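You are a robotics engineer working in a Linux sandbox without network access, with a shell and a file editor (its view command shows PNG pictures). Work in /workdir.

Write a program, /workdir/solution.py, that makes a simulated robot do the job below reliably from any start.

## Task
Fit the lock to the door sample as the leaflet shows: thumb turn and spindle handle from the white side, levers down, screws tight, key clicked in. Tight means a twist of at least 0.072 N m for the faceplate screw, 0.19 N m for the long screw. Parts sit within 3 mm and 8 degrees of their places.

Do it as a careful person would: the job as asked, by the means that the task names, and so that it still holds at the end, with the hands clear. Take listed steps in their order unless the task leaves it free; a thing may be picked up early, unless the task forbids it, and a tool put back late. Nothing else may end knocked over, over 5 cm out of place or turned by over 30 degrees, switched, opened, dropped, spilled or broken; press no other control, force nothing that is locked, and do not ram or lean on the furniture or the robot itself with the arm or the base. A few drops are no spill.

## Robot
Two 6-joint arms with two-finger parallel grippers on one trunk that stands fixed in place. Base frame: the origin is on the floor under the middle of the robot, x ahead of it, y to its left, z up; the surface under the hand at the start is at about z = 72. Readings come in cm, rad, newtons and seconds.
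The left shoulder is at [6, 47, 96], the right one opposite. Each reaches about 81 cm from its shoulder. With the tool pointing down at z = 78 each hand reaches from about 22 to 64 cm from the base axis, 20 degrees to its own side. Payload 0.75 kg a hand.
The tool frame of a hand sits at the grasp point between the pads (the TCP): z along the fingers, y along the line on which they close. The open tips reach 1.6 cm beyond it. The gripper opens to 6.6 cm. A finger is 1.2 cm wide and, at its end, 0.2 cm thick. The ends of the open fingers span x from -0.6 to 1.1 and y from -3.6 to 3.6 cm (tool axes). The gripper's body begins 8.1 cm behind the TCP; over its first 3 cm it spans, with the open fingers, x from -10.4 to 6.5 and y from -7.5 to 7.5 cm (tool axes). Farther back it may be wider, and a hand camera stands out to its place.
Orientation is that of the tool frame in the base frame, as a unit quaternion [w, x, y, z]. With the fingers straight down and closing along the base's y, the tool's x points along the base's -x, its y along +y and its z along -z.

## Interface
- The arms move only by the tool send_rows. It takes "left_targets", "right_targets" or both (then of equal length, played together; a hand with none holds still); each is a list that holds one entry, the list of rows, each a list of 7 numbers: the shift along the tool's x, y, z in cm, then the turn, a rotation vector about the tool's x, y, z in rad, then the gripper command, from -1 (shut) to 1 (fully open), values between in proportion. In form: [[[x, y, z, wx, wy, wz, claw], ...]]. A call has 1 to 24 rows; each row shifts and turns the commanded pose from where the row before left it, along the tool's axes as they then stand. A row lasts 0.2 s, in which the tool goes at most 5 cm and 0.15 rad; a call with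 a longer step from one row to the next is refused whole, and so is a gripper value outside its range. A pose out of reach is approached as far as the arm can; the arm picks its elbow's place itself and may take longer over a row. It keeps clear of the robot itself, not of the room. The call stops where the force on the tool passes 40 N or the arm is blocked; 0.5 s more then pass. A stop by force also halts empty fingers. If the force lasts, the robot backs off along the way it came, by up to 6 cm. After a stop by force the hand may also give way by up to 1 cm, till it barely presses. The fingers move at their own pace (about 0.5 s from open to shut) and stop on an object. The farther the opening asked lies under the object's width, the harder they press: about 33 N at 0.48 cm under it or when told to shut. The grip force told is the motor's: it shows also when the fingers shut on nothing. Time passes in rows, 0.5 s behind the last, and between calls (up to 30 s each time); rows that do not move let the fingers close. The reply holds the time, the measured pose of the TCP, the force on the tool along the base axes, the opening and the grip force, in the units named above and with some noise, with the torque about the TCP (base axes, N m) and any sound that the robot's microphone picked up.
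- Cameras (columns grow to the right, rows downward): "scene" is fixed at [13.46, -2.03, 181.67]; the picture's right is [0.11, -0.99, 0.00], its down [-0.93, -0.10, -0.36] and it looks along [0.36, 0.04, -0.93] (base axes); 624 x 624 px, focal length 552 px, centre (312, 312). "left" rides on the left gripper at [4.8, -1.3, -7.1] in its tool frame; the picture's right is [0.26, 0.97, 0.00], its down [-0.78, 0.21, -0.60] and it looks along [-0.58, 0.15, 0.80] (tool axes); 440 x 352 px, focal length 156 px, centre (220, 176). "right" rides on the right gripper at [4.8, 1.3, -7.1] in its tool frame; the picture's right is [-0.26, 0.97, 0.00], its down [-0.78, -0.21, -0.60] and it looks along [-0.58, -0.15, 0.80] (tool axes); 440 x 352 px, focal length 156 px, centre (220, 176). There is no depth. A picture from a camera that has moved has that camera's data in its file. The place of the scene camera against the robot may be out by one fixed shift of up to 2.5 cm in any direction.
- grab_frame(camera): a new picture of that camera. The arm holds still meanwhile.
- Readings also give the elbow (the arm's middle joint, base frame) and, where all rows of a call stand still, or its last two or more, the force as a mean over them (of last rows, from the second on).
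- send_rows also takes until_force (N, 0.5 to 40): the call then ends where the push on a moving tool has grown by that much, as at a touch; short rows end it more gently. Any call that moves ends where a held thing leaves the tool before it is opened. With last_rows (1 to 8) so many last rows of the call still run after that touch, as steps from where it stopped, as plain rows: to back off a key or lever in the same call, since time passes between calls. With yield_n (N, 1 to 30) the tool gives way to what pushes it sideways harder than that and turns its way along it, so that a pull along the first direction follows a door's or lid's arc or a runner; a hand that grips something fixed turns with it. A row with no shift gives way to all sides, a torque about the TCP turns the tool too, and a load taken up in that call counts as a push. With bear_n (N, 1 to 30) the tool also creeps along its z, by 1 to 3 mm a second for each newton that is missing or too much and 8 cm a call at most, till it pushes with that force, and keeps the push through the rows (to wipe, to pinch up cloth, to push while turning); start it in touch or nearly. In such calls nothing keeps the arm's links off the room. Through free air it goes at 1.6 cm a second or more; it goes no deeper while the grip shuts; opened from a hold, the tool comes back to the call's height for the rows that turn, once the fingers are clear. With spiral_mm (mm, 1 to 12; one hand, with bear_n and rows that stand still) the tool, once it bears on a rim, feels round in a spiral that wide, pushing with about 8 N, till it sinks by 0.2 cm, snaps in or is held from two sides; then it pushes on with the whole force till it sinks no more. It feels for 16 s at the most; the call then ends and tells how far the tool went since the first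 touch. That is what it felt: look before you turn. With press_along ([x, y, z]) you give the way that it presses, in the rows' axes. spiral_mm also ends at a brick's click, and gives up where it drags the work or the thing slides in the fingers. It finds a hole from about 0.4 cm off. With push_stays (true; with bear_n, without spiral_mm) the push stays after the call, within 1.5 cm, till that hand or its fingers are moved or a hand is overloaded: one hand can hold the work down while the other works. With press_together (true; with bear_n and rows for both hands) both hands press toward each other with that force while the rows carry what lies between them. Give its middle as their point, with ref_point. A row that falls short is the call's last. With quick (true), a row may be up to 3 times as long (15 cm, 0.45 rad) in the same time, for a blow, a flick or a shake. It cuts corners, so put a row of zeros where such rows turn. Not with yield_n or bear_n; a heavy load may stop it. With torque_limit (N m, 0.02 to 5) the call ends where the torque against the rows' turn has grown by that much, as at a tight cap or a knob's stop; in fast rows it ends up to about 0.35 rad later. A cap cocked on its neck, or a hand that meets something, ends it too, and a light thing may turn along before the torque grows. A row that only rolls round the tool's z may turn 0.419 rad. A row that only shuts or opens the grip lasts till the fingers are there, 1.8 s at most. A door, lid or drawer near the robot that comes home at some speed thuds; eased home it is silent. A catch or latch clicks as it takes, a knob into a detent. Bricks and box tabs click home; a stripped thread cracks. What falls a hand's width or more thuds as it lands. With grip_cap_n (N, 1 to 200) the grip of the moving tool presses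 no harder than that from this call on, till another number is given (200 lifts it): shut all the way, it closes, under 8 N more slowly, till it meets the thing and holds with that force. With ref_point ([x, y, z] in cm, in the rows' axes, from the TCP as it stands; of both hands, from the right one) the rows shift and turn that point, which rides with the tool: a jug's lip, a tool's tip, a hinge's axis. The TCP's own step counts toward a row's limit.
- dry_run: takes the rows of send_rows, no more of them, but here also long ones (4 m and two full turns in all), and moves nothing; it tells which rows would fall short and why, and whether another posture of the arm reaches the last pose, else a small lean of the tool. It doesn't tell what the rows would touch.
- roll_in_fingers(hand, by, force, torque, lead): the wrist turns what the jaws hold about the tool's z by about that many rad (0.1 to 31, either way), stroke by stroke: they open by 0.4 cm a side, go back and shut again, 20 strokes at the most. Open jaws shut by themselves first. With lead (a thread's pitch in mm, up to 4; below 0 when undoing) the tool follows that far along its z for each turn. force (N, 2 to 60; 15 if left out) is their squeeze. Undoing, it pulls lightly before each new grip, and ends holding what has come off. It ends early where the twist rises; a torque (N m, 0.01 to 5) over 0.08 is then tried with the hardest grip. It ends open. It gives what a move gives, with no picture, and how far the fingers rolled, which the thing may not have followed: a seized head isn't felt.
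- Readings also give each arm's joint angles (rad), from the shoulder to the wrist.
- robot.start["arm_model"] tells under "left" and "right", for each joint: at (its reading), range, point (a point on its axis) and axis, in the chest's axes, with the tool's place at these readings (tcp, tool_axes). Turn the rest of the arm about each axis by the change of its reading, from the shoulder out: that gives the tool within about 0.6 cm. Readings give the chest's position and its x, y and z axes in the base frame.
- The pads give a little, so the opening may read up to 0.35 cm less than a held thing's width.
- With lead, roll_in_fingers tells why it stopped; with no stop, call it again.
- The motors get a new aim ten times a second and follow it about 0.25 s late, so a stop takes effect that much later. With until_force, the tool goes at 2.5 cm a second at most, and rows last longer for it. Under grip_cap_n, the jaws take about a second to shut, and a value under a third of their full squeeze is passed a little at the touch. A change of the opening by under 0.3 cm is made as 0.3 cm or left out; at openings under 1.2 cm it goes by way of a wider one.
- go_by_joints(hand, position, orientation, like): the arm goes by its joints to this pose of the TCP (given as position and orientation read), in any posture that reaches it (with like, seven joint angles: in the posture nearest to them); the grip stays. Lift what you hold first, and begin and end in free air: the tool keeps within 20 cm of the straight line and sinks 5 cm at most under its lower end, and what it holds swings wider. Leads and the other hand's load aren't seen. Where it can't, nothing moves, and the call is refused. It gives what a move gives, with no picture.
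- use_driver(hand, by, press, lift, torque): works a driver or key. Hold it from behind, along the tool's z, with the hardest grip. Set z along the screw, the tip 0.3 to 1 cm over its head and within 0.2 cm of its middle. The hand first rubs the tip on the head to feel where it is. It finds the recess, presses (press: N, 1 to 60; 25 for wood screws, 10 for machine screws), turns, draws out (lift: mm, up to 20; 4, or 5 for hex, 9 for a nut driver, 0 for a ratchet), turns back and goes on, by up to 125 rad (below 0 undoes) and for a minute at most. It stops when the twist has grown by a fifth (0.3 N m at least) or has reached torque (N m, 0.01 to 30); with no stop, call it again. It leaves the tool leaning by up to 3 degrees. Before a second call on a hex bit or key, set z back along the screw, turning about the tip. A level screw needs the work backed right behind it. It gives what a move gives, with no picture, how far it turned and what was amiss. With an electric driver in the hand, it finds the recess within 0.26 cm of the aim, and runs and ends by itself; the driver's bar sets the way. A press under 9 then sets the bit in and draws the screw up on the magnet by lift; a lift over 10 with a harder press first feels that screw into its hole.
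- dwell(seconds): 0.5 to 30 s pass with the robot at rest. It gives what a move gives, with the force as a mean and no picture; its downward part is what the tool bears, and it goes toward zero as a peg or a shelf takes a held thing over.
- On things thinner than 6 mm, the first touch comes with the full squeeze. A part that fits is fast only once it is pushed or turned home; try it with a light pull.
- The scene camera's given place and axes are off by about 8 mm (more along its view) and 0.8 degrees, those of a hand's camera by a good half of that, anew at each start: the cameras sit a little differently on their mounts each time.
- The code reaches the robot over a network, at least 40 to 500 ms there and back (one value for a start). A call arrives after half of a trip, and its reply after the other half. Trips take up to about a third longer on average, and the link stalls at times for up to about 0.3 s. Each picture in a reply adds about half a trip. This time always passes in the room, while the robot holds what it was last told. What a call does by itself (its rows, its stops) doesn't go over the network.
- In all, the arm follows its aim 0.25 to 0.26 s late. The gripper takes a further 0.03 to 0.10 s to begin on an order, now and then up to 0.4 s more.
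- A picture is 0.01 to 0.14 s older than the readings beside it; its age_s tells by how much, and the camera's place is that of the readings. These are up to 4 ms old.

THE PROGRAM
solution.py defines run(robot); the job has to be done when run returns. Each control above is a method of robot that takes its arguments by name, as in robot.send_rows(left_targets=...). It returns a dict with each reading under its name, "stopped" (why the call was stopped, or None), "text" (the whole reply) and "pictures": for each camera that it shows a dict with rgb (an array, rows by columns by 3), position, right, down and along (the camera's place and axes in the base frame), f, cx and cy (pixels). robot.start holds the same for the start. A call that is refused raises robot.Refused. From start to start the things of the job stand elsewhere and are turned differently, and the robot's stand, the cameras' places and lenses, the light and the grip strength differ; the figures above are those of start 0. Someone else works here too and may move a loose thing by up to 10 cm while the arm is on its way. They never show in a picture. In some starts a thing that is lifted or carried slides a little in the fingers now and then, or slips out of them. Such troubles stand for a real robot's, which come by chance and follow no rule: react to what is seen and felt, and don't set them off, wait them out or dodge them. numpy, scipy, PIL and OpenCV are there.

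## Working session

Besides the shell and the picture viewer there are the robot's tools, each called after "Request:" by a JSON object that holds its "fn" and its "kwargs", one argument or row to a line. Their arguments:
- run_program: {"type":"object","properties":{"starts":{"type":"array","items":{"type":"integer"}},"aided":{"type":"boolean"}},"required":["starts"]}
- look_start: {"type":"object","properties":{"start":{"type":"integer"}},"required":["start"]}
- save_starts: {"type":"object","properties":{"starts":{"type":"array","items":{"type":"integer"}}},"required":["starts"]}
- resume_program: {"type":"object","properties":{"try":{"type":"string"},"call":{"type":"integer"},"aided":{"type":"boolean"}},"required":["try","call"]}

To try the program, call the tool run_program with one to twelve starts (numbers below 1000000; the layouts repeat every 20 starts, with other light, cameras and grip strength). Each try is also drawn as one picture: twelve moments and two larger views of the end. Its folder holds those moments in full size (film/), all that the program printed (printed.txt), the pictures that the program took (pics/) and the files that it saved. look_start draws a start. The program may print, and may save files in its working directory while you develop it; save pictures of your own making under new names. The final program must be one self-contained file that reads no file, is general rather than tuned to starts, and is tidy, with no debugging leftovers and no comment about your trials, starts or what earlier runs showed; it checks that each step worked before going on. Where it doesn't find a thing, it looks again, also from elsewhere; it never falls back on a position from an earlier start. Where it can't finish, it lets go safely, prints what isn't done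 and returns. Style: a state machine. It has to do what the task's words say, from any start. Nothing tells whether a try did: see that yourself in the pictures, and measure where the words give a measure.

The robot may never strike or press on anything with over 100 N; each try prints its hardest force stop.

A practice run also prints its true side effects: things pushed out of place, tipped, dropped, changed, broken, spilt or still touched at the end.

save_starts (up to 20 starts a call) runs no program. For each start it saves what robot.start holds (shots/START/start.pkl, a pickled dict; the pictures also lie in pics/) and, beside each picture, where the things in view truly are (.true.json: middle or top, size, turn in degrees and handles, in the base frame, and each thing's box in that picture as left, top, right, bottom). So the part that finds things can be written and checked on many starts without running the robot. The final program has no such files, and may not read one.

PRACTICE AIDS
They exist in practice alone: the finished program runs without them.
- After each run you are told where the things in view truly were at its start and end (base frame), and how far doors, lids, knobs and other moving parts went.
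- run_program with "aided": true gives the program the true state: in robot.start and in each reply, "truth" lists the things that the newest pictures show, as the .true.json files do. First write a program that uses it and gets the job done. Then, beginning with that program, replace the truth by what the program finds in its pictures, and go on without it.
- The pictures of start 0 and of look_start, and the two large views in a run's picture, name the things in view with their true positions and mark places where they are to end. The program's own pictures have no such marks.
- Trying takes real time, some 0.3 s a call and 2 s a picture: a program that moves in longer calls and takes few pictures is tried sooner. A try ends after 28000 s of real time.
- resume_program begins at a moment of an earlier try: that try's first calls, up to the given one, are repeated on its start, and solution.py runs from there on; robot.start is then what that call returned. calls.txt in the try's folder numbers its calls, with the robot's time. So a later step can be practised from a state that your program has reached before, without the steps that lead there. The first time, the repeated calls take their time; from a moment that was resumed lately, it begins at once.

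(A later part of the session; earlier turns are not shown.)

```bash
cd /workdir && cat src/55_kinematics.py src/58_arm.py
```

```text
# ----------------------------------------------------------------------------
# Kinematics of one arm, for whole arrays of postures at once.
# ----------------------------------------------------------------------------

UPPER_ARM, FOREARM, HAND = np.array([6.0, 0.0, 30.0]), 30.0, 19.98
TOOL_AXES = np.array([[0, 0, 1.0], [0, 1, 0], [-1, 0, 0]])
LOWEST = np.array([-2.9, -1.6, 0.36, -2.95, -1.74, -2.95])
HIGHEST = np.array([2.9, 1.15, 2.75, 2.95, 1.9, 2.95])


def spin(axis, angles):
    """Rotations about one of the three axes."""
    result = np.zeros(np.shape(angles) + (3, 3))
    i, j = (axis + 1) % 3, (axis + 2) % 3
    result[..., axis, axis] = 1
    result[..., i, i] = result[..., j, j] = np.cos(angles)
    result[..., j, i] = np.sin(angles)
    result[..., i, j] = -result[..., j, i]
    return result


def chain(sense, joints):
    """Tool pose against the shoulder, and each joint's axis and pivot. The left arm's sense is -1."""
    waist, shoulder, elbow, roll, pitch, twist = np.moveaxis(np.asarray(joints, float), -1, 0)
    base = spin(2, sense * waist)
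    upper = base @ spin(1, shoulder)
    fore = upper @ spin(1, elbow - np.pi / 2) @ spin(0, sense * roll)
    hand = fore @ spin(1, pitch) @ spin(0, sense * twist)
    bend = upper @ UPPER_ARM
    wrist = bend + FOREARM * fore[..., 0]
    tool = np.zeros(base.shape[:-2] + (4, 4))
    tool[..., :3, :3], tool[..., :3, 3], tool[..., 3, 3] = hand @ TOOL_AXES, wrist + HAND * hand[..., 0], 1
    pivots = np.stack([0 * bend, 0 * bend, bend, wrist, wrist, wrist], -2)
    return tool, np.stack([sense * base[..., 2], base[..., 1], base[..., 1],
                           sense * fore[..., 0], fore[..., 1], sense * hand[..., 0]], -2), pivots


def jacobian(sense, joints):
    tool, directions, pivots = chain(sense, joints)
    return np.vstack([np.cross(directions, tool[:3, 3] - pivots).T, directions.T])


def postures(sense, tool):
    """The two sets of joint angles, wrist bent either way, for tool poses; NaN where out of reach."""
    x, y, z = np.moveaxis(tool[..., :3, 3] - HAND * tool[..., :3, 2], -1, 0)
    upper, lean = np.linalg.norm(UPPER_ARM), np.arctan2(UPPER_ARM[0], UPPER_ARM[2])
    cosine = (x * x + y * y + z * z - upper ** 2 - FOREARM ** 2) / (2 * upper * FOREARM)
    bend = np.arccos(np.where(np.abs(cosine) <= 1, cosine, np.nan))
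    rise = np.arctan2(z, np.hypot(x, y)) + np.arctan2(FOREARM * np.sin(bend), upper + FOREARM * np.cos(bend))
    waist, shoulder, elbow = np.arctan2(y, x), np.pi / 2 - lean - rise, bend + lean
    wrist = np.swapaxes(spin(2, waist) @ spin(1, shoulder + elbow - np.pi / 2), -1, -2) @ tool[..., :3, :3] @ TOOL_AXES.T
    return np.array([np.stack([sense * waist, shoulder, elbow,
                               sense * np.arctan2(way * wrist[..., 1, 0], -way * wrist[..., 2, 0]),
                               way * np.arccos(np.clip(wrist[..., 0, 0], -1, 1)),
                               sense * np.arctan2(way * wrist[..., 0, 1], way * wrist[..., 0, 2])], -1)
                     for way in (1, -1)])


def leeway(joints):
    """How far the joints are from their nearest limit; below zero beyond it or out of reach."""
    return np.nan_to_num(np.minimum(joints - LOWEST, HIGHEST - joints).min(-1), nan=-1.0)


def ease(joints):
    """A merit for postures that are far from the limits, the straight wrist and a twisted forearm."""
    return (8 * np.minimum(leeway(joints), 0.35) + 4 * np.minimum(np.abs(joints[..., 4]), 0.4)
            - 0.15 * np.abs(joints[..., 3]) - 0.1 * np.abs(joints[..., 5]))


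def gaps(centres, radii, solids):
    """The least gap between sets of balls and the solids."""
    if not solids:
        return np.full(centres.shape[:-2], np.inf)
    frames = np.array([solid[0] for solid in solids], np.float32)
    halves = np.array([solid[1] for solid in solids], np.float32)
    local = centres.astype(np.float32) @ np.concatenate(frames[:, :3, :3], 1)
    local = local.reshape(centres.shape[:-1] + (len(solids), 3)) - np.einsum("si,sij->sj", frames[:, :3, 3], frames[:, :3, :3])
    beyond = np.abs(local) - halves
    distance = np.sqrt((np.maximum(beyond, 0) ** 2).sum(-1)) + np.minimum(beyond.max(-1), 0)
    return (distance.min(-1) - radii).min(-1)


# ----------------------------------------------------------------------------
# One arm: its calibration, its ways through free air and its closed-loop moves.
# ----------------------------------------------------------------------------

class Trouble(Exception):
    """A step did not go as planned."""


class Links(Frame):
    """The chain from shoulder to tool; its error is each joint's offset from its reading."""

    def __init__(self, scene, base, sense):
        super().__init__(scene, base, np.eye(4), np.eye(6) * (1.8 * DEG) ** 2)
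        self.sense, self.readings, self.offsets = sense, np.zeros(6), np.zeros(6)

    def own_effect(self):
        return jacobian(self.sense, self.readings + self.offsets)

    def correct(self, step):
        self.offsets = self.offsets + step
        self.local = chain(self.sense, self.readings + self.offsets)[0]


class Friction:
    """Learns by how much each joint's aim must lead it: sag + way * drag."""
    SCATTER = np.array([0.9, 1.5, 2.2, 3, 2.5, 4]) * 1e-3
    SAG_DOUBT, DRAG_DOUBT = np.array([1, 7, 6, 8, 6, 5]) * 1e-3, np.array([0.6, 2.5, 1.2, 1, 1, 1]) * 1e-3

    def __init__(self):
        self.sag = np.array([0, -13, -3, 0, 0, 0]) * 1e-3
        self.usual = np.array([2.3, 14.5, 7, 2.5, 3, 2]) * 1e-3
        self.drag, self.covariance = self.usual, np.zeros((6, 2, 2))
        self.forget(1.0)

    def forget(self, share):
        self.drag = self.drag + share * (self.usual - self.drag)
        self.covariance *= 1 - share
        self.covariance[:, 0, 0] += share * self.SAG_DOUBT ** 2
        self.covariance[:, 1, 1] += share * self.DRAG_DOUBT ** 2

    def lead(self, ways):
        return self.sag + ways * self.drag

    def learn(self, lags, moved, ways):
        """A joint that moved shows its lead; one that stuck shows only that it needs more."""
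        short = np.clip(1.5e-3 - moved * ways, 0, 2.5e-3)
        pattern = np.column_stack([np.ones(6), ways]) * (ways != 0)[:, None]
        cross = np.einsum("jab,jb->ja", self.covariance, pattern)
        sigma = np.sqrt((cross * pattern).sum(1) + self.SCATTER ** 2)
        excess = np.clip((ways * (lags - self.lead(ways)) - short) / sigma, -3, 3)
        beyond = np.sqrt(2 / np.pi) / erfcx(excess / np.sqrt(2))
        surprise, told = np.where(short > 0, [beyond, beyond * (beyond - excess)], [excess, np.ones(6)])
        gain = cross / sigma[:, None]
        self.sag = self.sag + gain[:, 0] * surprise * ways
        self.drag = np.clip(self.drag + gain[:, 1] * surprise * ways, 0.3 * self.usual, 1.6 * self.usual)
        self.covariance -= told[:, None, None] * gain[:, :, None] * gain[:, None]


class Arm:
    STIFFNESS = np.array([43, 265, 227, 30, 100, 10.0])    # N m / rad
    LEVERS = np.array([60, 55, 40, 14, 22, 10.0])          # about how far the hand goes per rad
    SLACK = doubt(0.07, 0.15, lever=(0, 0, 10))            # what the calibration cannot explain
    SUBSETS = [np.flatnonzero(mask >> np.arange(6) & 1) for mask in range(64)]
    FIXTURES = [(pose((-1, 0, 41)), np.array([18.5, 70, 41.5]), False)]

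    def __init__(self, robot, scene, name):
        self.robot, self.scene, self.name = robot, scene, name
        self.sense = -1 if name == "left" else 1
        self.shoulder = pose((6, -47 * self.sense, 96))
        self.base = Frame(scene, None, self.shoulder, doubt(0.4, 0.5))
        self.links = Links(scene, self.base, self.sense)
        self.tool = Frame(scene, self.links, np.eye(4), self.SLACK)
        self.friction, self.claw, self.load, self.backing = Friction(), 1.0, None, None
        self.read(robot.start)
        self.command, self.aim, self.target = self.measured, self.joints, self.joints
        self.ways = np.zeros(6)
        data = robot.start["pictures"][name]
        view = pose(data["position"], axes(data["along"], data["right"]))
        self.camera = Frame(scene, self.tool, inverse(self.measured) @ view, doubt(0.4, 0.4))
        self.lens = data
        scene.arms.append(self)

    @property
    def other(self):
        return next(arm for arm in self.scene.arms if arm is not self)

    @property
    def joints(self):
        return self.links.readings

    # Readings

    def read(self, reply):
        w, x, y, z = reply[self.name + "_orientation"]
        self.measured = pose(reply[self.name + "_position"], Rotation.from_quat([x, y, z, w]).as_matrix())
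        self.opening = reply[self.name + "_grip_width"]
        self.force = np.array(reply.get(self.name + "_mean force", reply[self.name + "_contact_force"]))
        self.torque = np.array(reply[self.name + "_ft_torque"])
        joints = np.delete(reply[self.name + "_joint angles"], 2)
        trust = np.repeat([0.12, 0.7], 3)
        miss = trust * difference(self.measured, self.shoulder @ chain(self.sense, joints)[0])
        effect = trust[:, None] * jacobian(self.sense, joints)
        joints = joints + np.linalg.solve(effect.T @ effect + np.eye(6), effect.T @ miss)
        way = np.abs(joints - self.joints).sum()
        self.links.readings = joints
        self.links.correct(0)
        if way > 0.004:
            self.fade(np.exp(-way / 0.8))
            self.friction.forget(min(0.3 * way + way ** 2, 1.0))

    def fade(self, kept):
        """What was learnt of the slack holds only near the posture where it was seen."""
        slot, covariance = self.tool.slot, self.scene.covariance
        covariance[slot] *= kept
        covariance[:, slot] *= kept
        covariance[slot, slot] += (1 - kept ** 2) * self.SLACK
        self.tool.local = between(np.eye(4), self.tool.local, kept)

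    def call(self, method, **arguments):
        reply = method(**arguments)
        for arm in self.scene.arms:
            arm.read(reply)
        self.scene.clicks += "click" in reply["text"] or "snap" in reply["text"]
        return reply

    def look(self):
        return self.masked(self.robot.grab_frame(camera=self.name)["pictures"][self.name])

    def masked(self, data):
        picture = Picture(data, self.camera.pose)
        for side in (-1, 1):
            picture.cover(place(self.tool.pose, finger_hull(self.opening, side)), 2)
        return picture

    # Postures

    def solve(self, tools):
        """Both sets of joint readings at which the tool truly has these poses."""
        return postures(self.sense, inverse(self.base.pose) @ tools @ inverse(self.tool.local)) - self.links.offsets

    def nearest(self, tool, joints):
        options = self.solve(tool)
        options[:, 3::2] = (options[:, 3::2] - joints[3::2] + np.pi) % (2 * np.pi) + joints[3::2] - np.pi
        return options[np.argmin(np.nan_to_num(np.abs(options - joints).sum(1)))]

    def balls(self, joints, opening=None, laden=True):
        """Centres and radii of balls that fill out the arm and its load."""
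        tool, _, pivots = chain(self.sense, joints + self.links.offsets)
        shares = np.linspace(0, 1, 6)[:, None]
        centres = [hands(tool, self.opening if opening is None else opening),
                   pivots[..., 2:3, :] * (1 - shares) + pivots[..., 3:4, :] * shares]
        radii = [HAND_RADII, np.full(6, 4.0)]
        if laden and self.load is not None:
            balls = self.load.shape.balls(self.load.local)
            centres.append(place(tool, balls[:, :3]))
            radii.append(balls[:, 3])
        return place(self.base.pose, np.concatenate(centres, -2)), np.concatenate(radii)

    def solids(self):
        centres, radii = self.balls(self.joints, laden=False)
        return [(pose(centre, self.tool.pose[:3, :3]), np.full(3, 0.75 * radius), False)
                for centre, radius in zip(centres, radii)]

    def clearance(self, joints, without=(), opening=None, laden=True, alone=False):
        """The least gap that the arm leaves in each posture to the bench, the things and the other arm."""
        centres, radii = self.balls(joints, opening, laden)
        gap = np.minimum(gaps(centres, radii, self.scene.solids([self.load, *without]) + self.FIXTURES),
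                         (centres[..., 2] - radii).min(-1) - BENCH)
        if alone:
            return gap
        others, their_radii = self.other.balls(self.other.joints, laden=False)
        apart = (cdist(centres.reshape(-1, 3), others) - their_radii).min(1).reshape(centres.shape[:-1])
        return np.minimum(gap, (apart - radii).min(-1) - 0.5)

    def route(self, goal, margin=2.5, tilt=180):
        """Postures that lead to a goal through free air, with the load tilted by no more than asked."""
        start, rng = self.joints, np.random.default_rng(0)
        ends = np.array([start, goal])
        allowed = np.minimum(self.clearance(ends) - 0.3, margin)
        if allowed[1] < -1:
            raise Trouble(f"something is in the {self.name} arm's way")
        up = chain(self.sense, start)[0][2, :3]

        def clear(joints):
            away = np.abs((joints[:, None] - ends) * self.LEVERS).sum(2)
            upright = chain(self.sense, joints)[0][:, 2, :3] @ up >= np.cos(tilt * DEG) - 1e-9
            return upright & (self.clearance(joints) > np.minimum((allowed + 0.08 * away).min(1), margin))

        def free(a, b):
            return clear(np.linspace(a, b, int(np.abs((b - a) * self.LEVERS).sum() / 2.5) + 3)).all()

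        if free(start, goal):
            return [goal]
        samples = start + np.clip(rng.uniform(-0.3, 1.3, (500, 1)), 0, 1) * (goal - start)
        samples += rng.uniform(0, 1, (500, 1)) * (rng.normal(size=(500, 6)) * [0.3, 0.3, 0.4, 0.4, 0.4, 0.4]
                                                  + [0, -0.6, 0.1, 0, 0.2, 0])
        samples = samples[leeway(samples) > 0]
        nodes = np.vstack([ends, samples[clear(samples)][:120]])
        lengths, checked = cdist(nodes * self.LEVERS, nodes * self.LEVERS) ** 1.2 + 8, set()
        for _ in range(600):
            distances, before = dijkstra(lengths, indices=0, return_predecessors=True)
            if np.isinf(distances[1]):
                break
            path = [1]
            while path[0]:
                path.insert(0, before[path[0]])
            for a, b in zip(path, path[1:]):
                if (a, b) not in checked and not free(nodes[a], nodes[b]):
                    lengths[a, b] = lengths[b, a] = 0
                    break
                checked.add((a, b))
            else:
                return list(nodes[path[1:]])
        raise Trouble(f"the {self.name} arm finds no free way")

    def vantage(self, points, direction, distance, margin=2.5):
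        """A posture from which the camera sees the points from about that direction and distance."""
        rng, count, middle = np.random.default_rng(0), 3000, np.mean(points, 0)
        picture = self.masked(self.lens)
        wander = np.linspace(0, 1, count)[:, None]
        views = unit(unit(direction) + 0.45 * wander * rng.normal(size=(count, 3)))
        ranges = distance * (1 + wander * rng.uniform(size=(count, 1)))
        sides = unit(np.cross(views, rng.normal(size=(count, 3))))
        cameras = np.tile(np.eye(4), (count, 1, 1))
        aside = spin(1, rng.normal(size=count) * 0.2) @ spin(0, rng.uniform(-0.65, -0.2, count))
        cameras[:, :3, :3] = np.stack([sides, np.cross(views, sides), views], 2) @ aside
        cameras[:, :3, 3] = middle - views * ranges
        local = (points - cameras[:, None, :3, 3]) @ cameras[:, :3, :3]
        pixels = picture.centre + picture.f * local[..., :2] / np.maximum(local[..., 2:], 0.1)
        shown = np.mean([picture.shows(pixels + [0, shift], 15) for shift in (0, 15)], (0, 2))
        joints = self.solve(cameras @ inverse(self.camera.local))
        cost = (8 * (1 - shown) + 3 * np.linalg.norm(views - unit(direction), axis=1) + 2 * ranges[:, 0] / distance
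                + 0.008 * np.abs((joints - self.joints) * self.LEVERS).sum(-1) + 0.15 * np.abs(joints[..., 3]))
        cost[(leeway(joints) < 0.03) | (np.abs(joints[..., 4]) < 0.2)] = np.inf
        cost, joints, free = cost.ravel(), joints.reshape(-1, 6), []
        order = np.argsort(cost)[:np.isfinite(cost).sum()]
        while len(order) and len(free) < 25:
            free += list(order[:200][self.clearance(joints[order[:200]]) > margin][:25])
            order = order[200:]
        if not free:
            raise Trouble(f"the {self.name} arm finds no place to look from")
        solids = self.other.solids()
        return joints[min(free, key=lambda i: cost[i] + 8 * hidden(cameras[i % count, :3, 3], points, solids).mean())]

    # Moves

    def rows_to(self, aims, pace):
        """Rows that lead the aim through these joint angles, easing off at both ends."""
        path, marks = np.array([self.aim, *aims]), [0.0]
        for start, end in zip(path, path[1:]):
            tools = chain(self.sense, np.linspace(start, end, 5))[0]
            motion = np.array([difference(b, a) for a, b in zip(tools, tools[1:])])
            marks.append(marks[-1] + max(4 * np.linalg.norm(motion[:, :3], axis=1).max(), 1e-3,
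                                         4 * np.linalg.norm(motion[:, 3:], axis=1).max() / 0.03,
                                         np.abs(end - start).max() / 0.035))
        stops = [0.0]
        while stops[-1] < marks[-1]:
            done, left = stops[-1], marks[-1] - stops[-1]
            stops.append(min(done + min(pace, 1 + 1.5 * done, 0.15 + 0.55 * left), marks[-1]))
        stops = sorted({*stops[1:], *np.array(marks[1:])[np.diff(marks) > 2 * pace]})
        aims = np.column_stack([np.interp(stops, marks, angles) for angles in path.T])
        rows = []
        for tool in self.shoulder @ chain(self.sense, aims)[0]:
            change = inverse(self.command) @ tool
            shift, twist = change[:3, 3].round(2), turn_vector(change[:3, :3]).round(4)
            self.command = self.command @ pose(shift, turn(twist))
            rows.append([*shift.tolist(), *twist.tolist(), self.claw])
        self.aim = path[-1]
        return rows

    def send(self, rows):
        for first in range(0, len(rows), 24):
            reply = self.call(self.robot.send_rows, **{self.name + "_targets": [rows[first:first + 24]]})
            if reply["stopped"] or "out of reach" in reply["text"]:
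                self.rest()
                if reply["stopped"]:
                    raise Trouble(reply["stopped"])
                return

    def rest(self):
        """Sets the aim to where the arm is; so it is known again after a move that was cut short."""
        self.target, self.ways = self.joints, np.zeros(6)
        self.aim = self.joints + self.friction.sag + self.give(self.joints)
        self.command = self.shoulder @ chain(self.sense, self.aim)[0]
        x, y, z, w = Rotation.from_matrix(self.command[:3, :3]).as_quat().tolist()
        self.call(self.robot.go_by_joints, hand=self.name, position=self.command[:3, 3].tolist(),
                  orientation=[w, x, y, z], like=np.insert(self.aim, 2, 0).tolist())

    def give(self, joints, force=np.zeros(3)):
        """How far the soft joints yield when the tool bears its load and pushes with a force."""
        effect = jacobian(self.sense, joints)
        torques = force @ effect[:3]
        if self.load is not None:
            lever = chain(self.sense, joints)[0][:3, :3] @ place(self.load.local, self.load.centre)
            torques = torques + self.load.weight * (carry(lever) @ effect)[2]
        return torques / 100 / self.STIFFNESS

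    def follow(self, targets, pace=4.0, force=np.zeros(3), free=True):
        """Leads the joints through these readings, the tool pushing with a force."""
        before, aims = self.joints, []
        for target in targets:
            step = target - self.target
            self.ways = np.where(np.abs(step) > 0.004 * np.abs(step).max(), np.sign(step), self.ways)
            is_long = np.abs(step * self.LEVERS).sum() > 5
            for stop in ([target - 0.98 * step, target] if is_long else [target]):
                aims.append(stop + self.friction.lead(self.ways) + self.give(stop, force))
            self.target = target
        self.send(self.rows_to(aims, pace))
        if free:
            self.friction.learn(self.aim - self.joints - self.give(self.joints), self.joints - before, self.ways)

    def travel(self, goal, pace=4.0, **limits):
        for _ in range(4):
            self.follow(self.route(goal, **limits), pace)
            if np.abs(self.joints - goal).max() < 0.1:
                return
            self.rest()
        raise Trouble(f"the {self.name} arm does not get there")

    def track(self, tools):
        """The joint readings along tool poses, going on from the last target."""
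        targets = [self.target]
        for tool in tools:
            targets.append(self.nearest(tool, targets[-1]))
            if leeway(targets[-1]) < -0.04:
                raise Trouble(f"the {self.name} arm cannot reach that far")
        return targets[1:]

    def line(self, goal, pace=1.5, free=True):
        """Moves the tool straight to a pose."""
        start, self.target = self.tool.pose, self.joints
        step = difference(goal, start)
        count = int(max(np.linalg.norm(step[:3]), 25 * np.linalg.norm(step[3:])) / pace) + 1
        self.follow(self.track([between(start, goal, (i + 1) / count) for i in range(count)]), free=free)

    def settle(self, goal, tolerance, tries=10, free=True):
        """Brings the tool to a pose within a covariance, each time by the joints that spoil the least."""
        weight = np.linalg.cholesky(np.linalg.inv(tolerance)).T
        for _ in range(tries):
            miss = weight @ difference(goal, self.tool.pose)
            if np.linalg.norm(miss) < 1:
                return True
            effect = weight @ self.tool.effect()[:, self.links.slot]
            noise = ((effect * Friction.SCATTER) ** 2).sum(0)
            options = []
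            for subset in self.SUBSETS[1:]:
                part, step = effect[:, subset], np.zeros(6)
                step[subset] = np.linalg.solve(part.T @ part + 200 * np.eye(len(subset)), part.T @ miss)
                options.append((((miss - effect @ step) ** 2).sum() + noise[subset].sum(), step))
            step = min(options, key=lambda option: option[0])[1]
            self.target, self.ways = self.joints, np.zeros(6)
            self.follow([self.joints + step], free=free)
        return np.linalg.norm(weight @ difference(goal, self.tool.pose)) < 1

    def lean(self, goal, way, force=np.zeros(3)):
        """Aims the tool at a pose that it nears along a way, to push with a force there."""
        self.target = self.track([shifted(goal, -0.1 * way)])[0]
        self.follow(self.track([goal]), force=force, free=False)

    def haul(self, goal, limit, stride=0.8, force=0.0):
        """Moves the tool straight to a pose against a load, by a force up to a limit; returns the way left."""
        way = unit(goal[:3, 3] - self.tool.pose[:3, 3])
        force = force * way
        for _ in range(70):
            left = way @ difference(goal, self.tool.pose)[:3]
            if left < 0.15 or force @ way > limit:
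                break
            stop = shifted(goal, -way * max(left - stride, 0))
            self.lean(stop, way, force)
            miss = difference(stop, self.tool.pose)[:3]
            force = force + 1.5 * miss + 1.5 * way * np.clip(miss @ way / min(left, stride), -1, 1)
        return left

    def back_off(self, way=3.5):
        self.line(self.tool.pose @ pose(-way * Z))

    def relax(self):
        self.target, self.ways = self.joints, np.zeros(6)
        self.follow([self.joints], pace=1.5, free=False)

    def grip(self, opening):
        self.claw = float(np.clip(opening / 3.3 - 1, -1, 1))
        self.send([[0, 0, 0, 0, 0, 0, self.claw]] * 2)
        return self.opening
```

```bash
cd /workdir && cat src/60_grasps.py src/70_job.py
```

```text
# ----------------------------------------------------------------------------
# Grasps: which to take, and how to change one by way of the other hand.
# ----------------------------------------------------------------------------

STANDOFF = 3.5
GRASP = np.dtype([("pose", float, (4, 4)), ("width", float), ("opening", float), ("cost", float), ("final", bool)])


def pinches(point, normal, width, costs, depth=1.0, is_round=False, step=10, final=False):
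    """Grasps all round a point, which lies so deep between the fingers. They close along the normal, or
    across it if it is a round bar's axis; `costs` tells for each angle by which they may come askew.
    A final grasp is one with which the part can be put in."""
    skews, angles, sides = (v.ravel() for v in np.meshgrid(list(costs), np.arange(0, 360, step), (1, -1)))
    frame = axes(normal, X if abs(normal[0]) < 0.9 else Y)
    z = (frame @ spin(2, angles * DEG) @ spin(1, -skews * DEG))[..., 0]
    y = sides[:, None] * unit(np.cross(normal, z) if is_round else normal - z * (z @ normal)[:, None])
    grasps = np.zeros(len(z), GRASP)
    grasps["pose"] = np.eye(4)
    grasps["pose"][:, :3, :3] = np.stack([np.cross(y, z), y, z], 2)
    grasps["pose"][:, :3, 3] = point - grasps["pose"][:, :3, :3] @ [FINGERTIP[0], 0, depth]
    grasps["width"], grasps["opening"], grasps["final"] = width, min(1.1 * width + 1.1, 6.6), final
    grasps["cost"] = [costs[skew] for skew in skews]
    return grasps


def askew(most, step, price, base=0.0):
    return {angle: base + price * abs(angle) for angle in range(-most, most + 1, step)}


def leading(point, way, width, depth=1.0):
    """Final grasps that lead a part along a level way: square to it, from above and behind, the camera on top."""
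    grasps = pinches(point, X, width, askew(8, 4, 0.15), depth, step=5, final=True)
    up, along = grasps["pose"][:, 2, 0], grasps["pose"][:, :3, 2]
    pitch = np.arctan2(-along[:, 2], along @ way) / DEG
    grasps["cost"] += 0.05 * np.abs(pitch - 35)
    return grasps[(up > 0) & (pitch > 18) & (pitch < 62)]


class Part(Thing):
    """A thing that the hands can take with these grasps, so heavy about its centre."""

    def __init__(self, scene, name, shape, grasps, weight=0.0, centre=(0, 0, 0)):
        super().__init__(scene, name, shape)
        self.weight, self.centre, self.taken = weight, centre, None
        grasps = np.concatenate(grasps)
        path = np.stack([grasps["pose"] @ pose(-back * Z) for back in (0, 1, 2, STANDOFF)])
        room = gaps(hands(path, grasps["opening"]), HAND_RADII, shape.solids).min(0)
        grasps["cost"] += 2 * np.maximum(0.5 - room, 0)
        self.grasps = grasps[room > 0.1]

    @property
    def bearer(self):
        return next((arm for arm in self.scene.arms if arm.load is self), None)

    @property
    def held(self):
        """The grasp as it is now, in an array of one."""
        grasps = np.array([self.taken])
        grasps["pose"] = inverse(self.local)
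        change = difference(grasps["pose"][0], self.taken["pose"])
        grasps["final"] &= np.linalg.norm(change[:3]) < 1.2 and np.linalg.norm(change[3:]) < 22 * DEG
        return grasps


def rate(arm, part, grasps, places, least=0.0):
    """For each grasp: how well the arm can follow the part through these places and draw back from
    the last, and the postures for that."""
    poses = grasps["pose"]
    joints = arm.solve(np.stack([*(where @ poses for where in places), places[-1] @ poses @ pose(-STANDOFF * Z)], 1))
    valid = (leeway(joints).min(-1) > 0.02) & (np.nan_to_num(np.abs(np.diff(joints, axis=-2))).max((-1, -2)) < 1.2)
    gap = np.full(valid.shape, -1.0)
    if valid.any():
        openings = grasps["opening"][np.nonzero(valid)[1], None]
        gap[valid] = arm.clearance(joints[valid], [part], openings, laden=False, alone=True).min(-1)
    merit = np.where(gap > least, ease(joints).min(-1) + 2 * np.minimum(gap, 0.5) + 0.5 * np.minimum(gap, 2), -np.inf)
    return merit.max(0) - grasps["cost"], joints[merit.argmax(0), np.arange(len(grasps))]


def best_of(merits, count):
    order = np.argsort(-merits)[:count]
    return order[np.isfinite(merits[order])]


def concord(these, those):
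    """For each pair of grasps, how well two hands can hold a part by them at once."""
    angle = np.arccos(np.clip(these["pose"][:, :3, 2] @ those["pose"][:, :3, 2].T, -1, 1)) / DEG
    room, others = np.zeros(angle.shape), hands(those["pose"], those["opening"])
    for row, hand, apart in zip(room, hands(these["pose"], these["opening"]), angle > 85):
        distances = (cdist(others[apart].reshape(-1, 3), hand) - HAND_RADII).min(1)
        row[apart] = (distances.reshape(-1, len(HAND_RADII)) - HAND_RADII).min(1)
    return np.where(room > 0.7, np.minimum(room, 2.5) - 0.02 * np.abs(angle - 120), -np.inf)


def meeting(part, giver, held, grasp):
    """Postures in which one hand shows the part and the other stands before it, with both cameras
    looking down if it can be; and their merit."""
    rng, count, taker = np.random.default_rng(0), 5000, giver.other
    places = np.tile(np.eye(4), (count, 1, 1))
    places[:, :3, :3] = Rotation.from_quat(rng.normal(size=(count, 4))).as_matrix()
    middles = rng.uniform((37, -12, 94), (48, 12, 110), (count, 3))
    places[:, :3, 3] = middles - places[:, :3, :3] @ (held["pose"][:3, 3] + grasp["pose"][:3, 3]) / 2
    merit, choices = -0.04 * (middles[:, 2] - 94), []
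    for arm, tools in ((giver, places[:, None] @ held["pose"]),
                       (taker, places[:, None] @ grasp["pose"] @ [np.eye(4), pose(-STANDOFF * Z)])):
        joints = arm.solve(tools)
        merits = np.where(leeway(joints).min(-1) > 0.08, ease(joints).min(-1), -np.inf)
        choices.append(joints[merits.argmax(0), np.arange(count)])
        merit += merits.max(0) + 3 * np.minimum(-(tools[:, 0] @ arm.camera.local)[:, 2, 2], 0.75)
    for i in best_of(merit, 40):
        showing, taking = choices[0][i, 0], choices[1][i]
        (first, radii), (second, _) = (giver.balls(showing, held["opening"], False),
                                       taker.balls(taking[0], grasp["opening"], False))
        balls = part.shape.balls(places[i])
        if min(giver.clearance(showing, [part], laden=False, alone=True),
               taker.clearance(taking, [part], laden=False, alone=True).min(),
               gaps(balls[:, :3], balls[:, 3], part.scene.solids([part]))) > 2.5 \
                and (cdist(first, second) - radii - radii[:, None]).min() > 0.6:
            return merit[i], showing, taking[1]
    return -np.inf, None, None


def relay(part, bearer, starts, start_merits, arm, end_merits):
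    """The best row of grasps, hand after hand, from one of the starts to a good one of the arm."""
    first, last = best_of(start_merits, 80), best_of(end_merits, 20)
    if not len(first) or not len(last):
        return None
    starts, ends = starts[first], part.grasps[last]
    if bearer is not arm:
        merit = start_merits[first, None] + concord(starts, ends) + end_merits[last]
        rows = [(merit.flat[k], [starts[k // len(ends)], ends[k % len(ends)]]) for k in best_of(merit.ravel(), 10)]
    else:
        before = start_merits[first, None] + concord(starts, part.grasps)
        after = end_merits[last, None] + concord(ends, part.grasps)
        merit = before.max(0) + after.max(0) - part.grasps["cost"]
        rows = [(merit[k], [starts[before[:, k].argmax()], part.grasps[k], ends[after[:, k].argmax()]])
                for k in best_of(merit, 40)[::2]]
    arms = [bearer, bearer.other]
    merits = np.array([merit + sum(meeting(part, *step)[0] for step in zip(arms, row, row[1:])) for merit, row in rows])
    return next((rows[k][1] for k in best_of(merits, 1)), None)


class Course:
    """The straight way by which a part goes home. Seats and way are in the frame of the parent;
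    the part's tip comes to the hole when it is `entry` short of its seat."""

    def __init__(self, part, parent, seats, way, tip, entry, hover=2.5):
        self.part, self.parent, self.seats, self.seat = part, parent, seats, seats[0]
        self.along, self.tip, self.entry, self.hover = way, np.array(tip, float), entry, entry + hover

    @property
    def way(self):
        return self.parent.pose[:3, :3] @ self.along

    @property
    def frame(self):
        return axes(self.way, X)

    def place(self, short, seat=None):
        return self.parent.pose @ pose(-short * self.along) @ (self.seat if seat is None else seat)

    def tool(self, short, aside=(0, 0)):
        return shifted(self.place(short) @ inverse(self.part.local), self.frame[:, :2] @ aside)

    def miss(self):
        """Where the tip is against its seat: across the way in two directions, and along it."""
        return (place(self.part.pose, self.tip) - place(self.place(0), self.tip)) @ self.frame

    @property
    def short(self):
        return -self.miss()[2]

    def rate(self, arm, grasps, least=0.0):
        """For each grasp the merit of the best seat, that seat's number, and the posture before it."""
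        final = grasps["final"]
        merits, joints = np.full((len(self.seats), len(grasps)), -np.inf), np.zeros((len(self.seats), len(grasps), 5, 6))
        for i, seat in enumerate(self.seats):
            places = [self.place(short, seat) for short in (self.hover, self.entry, self.entry / 2, 0)]
            merits[i, final], joints[i, final] = rate(arm, self.part, grasps[final], places, least)
        best = merits.argmax(0)
        return merits.max(0), best, joints[best, np.arange(len(grasps)), 0]


# ----------------------------------------------------------------------------
# The things on the bench, and the skills that the steps are made of.
# ----------------------------------------------------------------------------

def lying(where, shift, angle):
    """Doubt about a thing that stands on the bench, in its own axes."""
    return doubt([shift, shift, 0.03], [0.1, 0.1, angle], where[:3, :3].T)


def spun(where, count=18):
    return [where @ pose(rotation=turn(Z * 2 * np.pi * i / count)) for i in range(count)]


class Bench:
    def __init__(self, robot):
        self.robot, self.scene = robot, Scene()
        scene = self.scene
        self.left, self.right = Arm(robot, scene, "left"), Arm(robot, scene, "right")
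        self.door = Part(scene, "door sample", door_shape(),
                         [pinches((x, 0, DOOR_TOP - 1.6), Y, 3.94, {0: 0}) for x in (-10, -6, -2, 3)])
        self.lock = Part(scene, "lock", lock_shape(),
                         [pinches((-0.385, 0, 1.15), X, 3.53, askew(16, 8, 0.2), 0.9, step=5, final=True)], 4.0, (0, 0, -3))
        self.cylinder = Part(scene, "cylinder", cylinder_shape(),
                             [leading((0, 4.8, 0), -Y, 3.1), pinches((0, 4.8, 0), X, 3.1, askew(36, 12, 0.15, 1)),
                              *(pinches((-0.84, y, 0), X, 3.2, askew(42, 14, 0.1, 0.5), 0.8, step=15) for y in (-1.9, 1.7))], 1.0)
        self.key = Part(scene, "key", key_shape(),
                        [leading((0, -1.8, 0), Y, 2.55), pinches((0, -1.8, 0), X, 2.55, askew(24, 12, 0.15, 0.5)),
                         pinches((0, -0.15, 0), Y, 5.4, askew(20, 10, 0.15, 2), 0.9),
                         *(pinches((0, y, 0), Z, 0.22, {0: 0.5}, 1.1, step=15) for y in (0.9, 1.6))])
        tilts = {0: 0.5, -10: 0, -16: 0.5, -22: 1}
        grasps = np.concatenate([pinches((0, 0, z), Z, 4.3, tilts, 0.9, True, 9, final=True) for z in (14, 15.5)])
        poses = grasps["pose"]
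        grasps["cost"] += 0.2 * poses[:, 2, 3] + 5 * np.abs(poses[:, :2, 1]).min(1)
        grasps["final"] = poses[:, 2, 0] > 0
        self.driver = Part(scene, "driver", driver_shape(), [grasps], 3.0, (0, 0, 15))
        grasps = pinches((0, 0, -0.1), Z, 0.8, {0: 2, -15: 1, -30: 0, -38: 0.4, -46: 0.8}, 1.25, True, 15, final=True)
        grasps["cost"] += 1.5 * (grasps["pose"][:, 2, 0] > 0)
        self.screws = [Part(scene, name, screw_shape(length), [grasps])
                       for name, length in (("near screw", 2.4), ("far screw", 2.4), ("long screw", 5.8))]
        grasps = [leading((0, NECK - BEND, -BEND), -Y, 1.65, 1.6),
                  *(pinches((0, NECK, z), Z, 1.7, askew(30, 15, 0.04, cost + depth), depth, True, 15)
                    for z, cost in ((-2.6, 0), (-5.5, 0.3), (-8.5, 1)) for depth in (0.4, 0.95))]
        self.spindle = Part(scene, "spindle handle", handle_shape(True), grasps, 1.5, (0, 2.8, -3.5))
        self.socket = Part(scene, "socket handle", handle_shape(False), grasps, 1.3, (0, 4, -4))
        self.stand = Thing(scene, "screw stand", block_shape((-2, -6, -4.5), (2, 6, 0)))
        self.leaflet = Thing(scene, "leaflet", leaflet_shape())
        self.block = Thing(scene, "tool block", tool_block_shape())
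        self.rests = {
            self.lock: (Thing(scene, "holder", block_shape((-5, -3, 0), (5, 3, 4))), 8.3),
            self.cylinder: (Thing(scene, "rest", rest_shape([(-3.5, -3.7), (2.5, 4.3)], [(-2.5, -2.2), (-0.8, 2.2)])), 2.5),
            self.key: (Thing(scene, "rest", rest_shape([(-2, -2.7), (2, 2.3)], [(-0.8, -2.6), (0.8, -0.5)])), 2.4),
            self.driver: (self.block, 0.6)}
        self.fingers = Thing(scene, "fingers", Shape())
        for arm in scene.arms:
            self.check_camera(arm, robot.start["pictures"][arm.name])

    # Looking

    def check_camera(self, arm, data):
        """The fingers show how the camera sits on the hand."""
        self.fingers.shape = finger_shape(arm.opening)
        self.fingers.reset(arm.tool, np.eye(4), doubt(0.005, 0.02))
        return self.scene.sight({arm: Picture(data, arm.camera.pose)}, self.fingers)

    def see(self, arms, *things):
        """Takes a picture with each of the arms; tells whether they show the last of the things."""
        views = {arm: arm.look() for arm in arms}
        return [self.scene.sight(views, thing) for thing in things][-1]

    def watch(self, arm, points, direction, distance):
        arm.travel(arm.vantage(np.asarray(points), direction, distance))

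    def park(self, arm):
        aside = pose((34, -40 * arm.sense, 108), axes(-Z, -X))
        arm.travel(arm.nearest(aside, np.array([0.3, 0.3, 1.3, 0, 1.5, 0.3])))

    def nearer(self, thing):
        return min(self.scene.arms, key=lambda arm: np.linalg.norm(thing.pose[:3, 3] - arm.shoulder[:3, 3]))

    def note(self, thing, where, shift, angle):
        """Takes a thing to stand at a pose, together with what it rests on or bears."""
        thing.reset(None, where, lying(where, shift, angle))
        thing.known = True
        if thing in self.rests and where[2, 2] > 0.99 and abs(where[2, 3] - BENCH - self.rests[thing][1]) < 0.2:
            rest, height = self.rests[thing]
            rest.reset(thing, pose(-height * Z), lying(np.eye(4), 0.1, 1))
            rest.known = True
        if thing is self.driver:
            thing.loosen(doubt(0, [0.8, 0.8, 0], lever=-4 * Z))
        if thing is self.door:
            thing.play = lying(where, 0.4, 1.5)
        if thing is self.stand:
            for screw, y, z in zip(self.screws, (4, 0, -4), (1.45, 1.45, 1.75)):
                if not screw.known or screw.parent is thing:
                    screw.reset(thing, pose((0, y, z)), doubt(0.02, [0.5, 0.5, 0]))
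                    screw.known = True

    def examine(self, thing):
        """Has a close look at a thing from the side of the nearer arm."""
        things = [self.stand, thing] if thing.parent is self.stand else [thing]
        arm, points = self.nearer(thing), things[0].outline()
        toward = unit((points.mean(0) - arm.shoulder[:3, 3]) * [1, 1, 0])
        self.watch(arm, points, toward - (0.5 if thing is self.driver else 1.3) * Z, 7 + 0.5 * np.ptp(points, axis=0).max())
        if not self.see([arm], *things):
            raise Trouble(f"the {thing.name} is not where it was")

    # Taking and letting go

    def clasp(self, arm, part, grasp, standoff):
        """Goes to the standoff, looks, closes in and shuts the fingers on a part."""
        giver = part.bearer
        arm.grip(grasp["opening"])
        arm.travel(standoff)
        for back in (1.8, 0.0):
            if not self.see([arm] if giver is None else [arm, giver], part):
                raise Trouble(f"the {part.name} is not where it was")
            arm.line(part.pose @ grasp["pose"] @ pose(-back * Z))
        arm.settle(part.pose @ grasp["pose"], doubt(0.12, 1.5), tries=4)
        if not -min(0.5, 0.6 * grasp["width"]) < arm.grip(0) - grasp["width"] < 0.6:
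            arm.grip(grasp["opening"])
            arm.back_off()
            raise Trouble(f"the fingers missed the {part.name}")

    def brace(self, arm, part, point):
        """Grips a part where it stands, near to a point, to hold it against the other hand."""
        merits, joints = rate(arm, part, part.grasps, [part.pose])
        merits -= 0.4 * np.linalg.norm(np.cross(place(part.pose, part.grasps["pose"][:, :3, 3]) - point, Y), axis=1)
        for choice in best_of(merits, 60):
            grasp = part.grasps[choice]
            if arm.clearance(joints[choice], [part], grasp["opening"]).min() > 0.5:
                self.clasp(arm, part, grasp, joints[choice, -1])
                arm.backing = arm.tool.pose
                return
        raise Trouble(f"the {arm.name} hand finds no hold on the {part.name}")

    def unbrace(self, arm):
        arm.backing = None
        arm.relax()
        arm.grip(arm.opening + 1.5)
        arm.back_off()

    def take(self, arm, part, grasp, standoff):
        """Takes a part from where it is, be it in the other hand."""
        giver = part.bearer
        self.clasp(arm, part, grasp, standoff)
        if part in self.rests and self.rests[part][0].parent is part:
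            self.rests[part][0].hand_to(None)
        part.hand_to(arm.tool)
        arm.load, hand = part, inverse(part.local)
        lever = -place(hand, FINGERTIP)
        part.loosen(doubt([0.06, 0.12, 0.06], 3, hand[:3, :3], lever))
        part.play = doubt([0.25, 0.05, 0.25], [6, 8, 6], hand[:3, :3], lever)
        if giver is not None:
            giver.load = None
            giver.grip(part.taken["opening"])
            giver.back_off()
        part.taken = grasp

    def check_hold(self, arm, eyes=(), marks=()):
        """Sees how the load lies in the hand now, and where the marks are."""
        part = arm.load
        if not self.see([arm, *eyes], *marks, part) or arm.opening < max(part.taken["width"] - 0.6, 0.08):
            raise Trouble(f"the {part.name} has slipped")

    def let_go(self, arm, parent=None):
        part = arm.load
        arm.relax()
        part.hand_to(parent)
        part.play, arm.load = None, None
        arm.grip(part.taken["opening"])
        arm.back_off()

    @staticmethod
    def first_grasp(part, arm, end_merits, lift):
        """How to take a part up: if it can be with a grasp that suits its end, else with one that leads there."""
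        places = [shifted(part.pose, lift * Z), part.pose]
        for least in (0, -0.4):
            rated = {hand: rate(hand, part, part.grasps, places, least) for hand in (arm, arm.other)}
            for choice in best_of(rated[arm][0] + end_merits, 1):
                return arm, part, part.grasps[choice], rated[arm][1][choice, -1]
            for hand in (arm.other, arm):
                row = relay(part, hand, part.grasps, rated[hand][0], arm, end_merits)
                if row is not None:
                    return hand, part, row[0], rated[hand][1][part.grasps == row[0]][0, -1]
        raise Trouble(f"the hands find no way to take the {part.name}")

    def pick(self, part, arm, end_merits, lift):
        self.take(*self.first_grasp(part, arm, end_merits, lift))
        hand = part.bearer
        hand.line(shifted(hand.tool.pose, lift * Z), free=False)
        self.check_hold(hand)

    def hand_over(self, part, arm, end_merits):
        giver = part.bearer
        row = relay(part, giver, part.held, np.zeros(1), arm, end_merits)
        if row is None:
            raise Trouble(f"the hands find no way to turn the {part.name} round")
        _, showing, standoff = meeting(part, giver, *row[:2])
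        self.park(giver.other)
        giver.travel(showing, pace=3)
        self.take(giver.other, part, row[1], standoff)
        self.check_hold(giver.other, [giver])

    def fetch(self, arm, course, lift, tilt=180):
        """Gets the part into the arm's hand and brings it before its seat."""
        part = course.part
        if part.bearer is None:
            self.examine(part)
        end_merits = course.rate(arm, part.grasps)[0]
        if part.bearer is None:
            self.pick(part, arm, end_merits, lift)
        for _ in range(5):
            merit, seat, posture = course.rate(arm, part.held, least=-0.2)
            if part.bearer is arm and np.isfinite(merit[0]):
                course.seat = course.seats[seat[0]]
                self.park(arm.other)
                return arm.travel(posture[0], pace=3, tilt=tilt)
            self.hand_over(part, arm, end_merits)
        raise Trouble(f"the {part.name} does not come to lie right in the hand")
```

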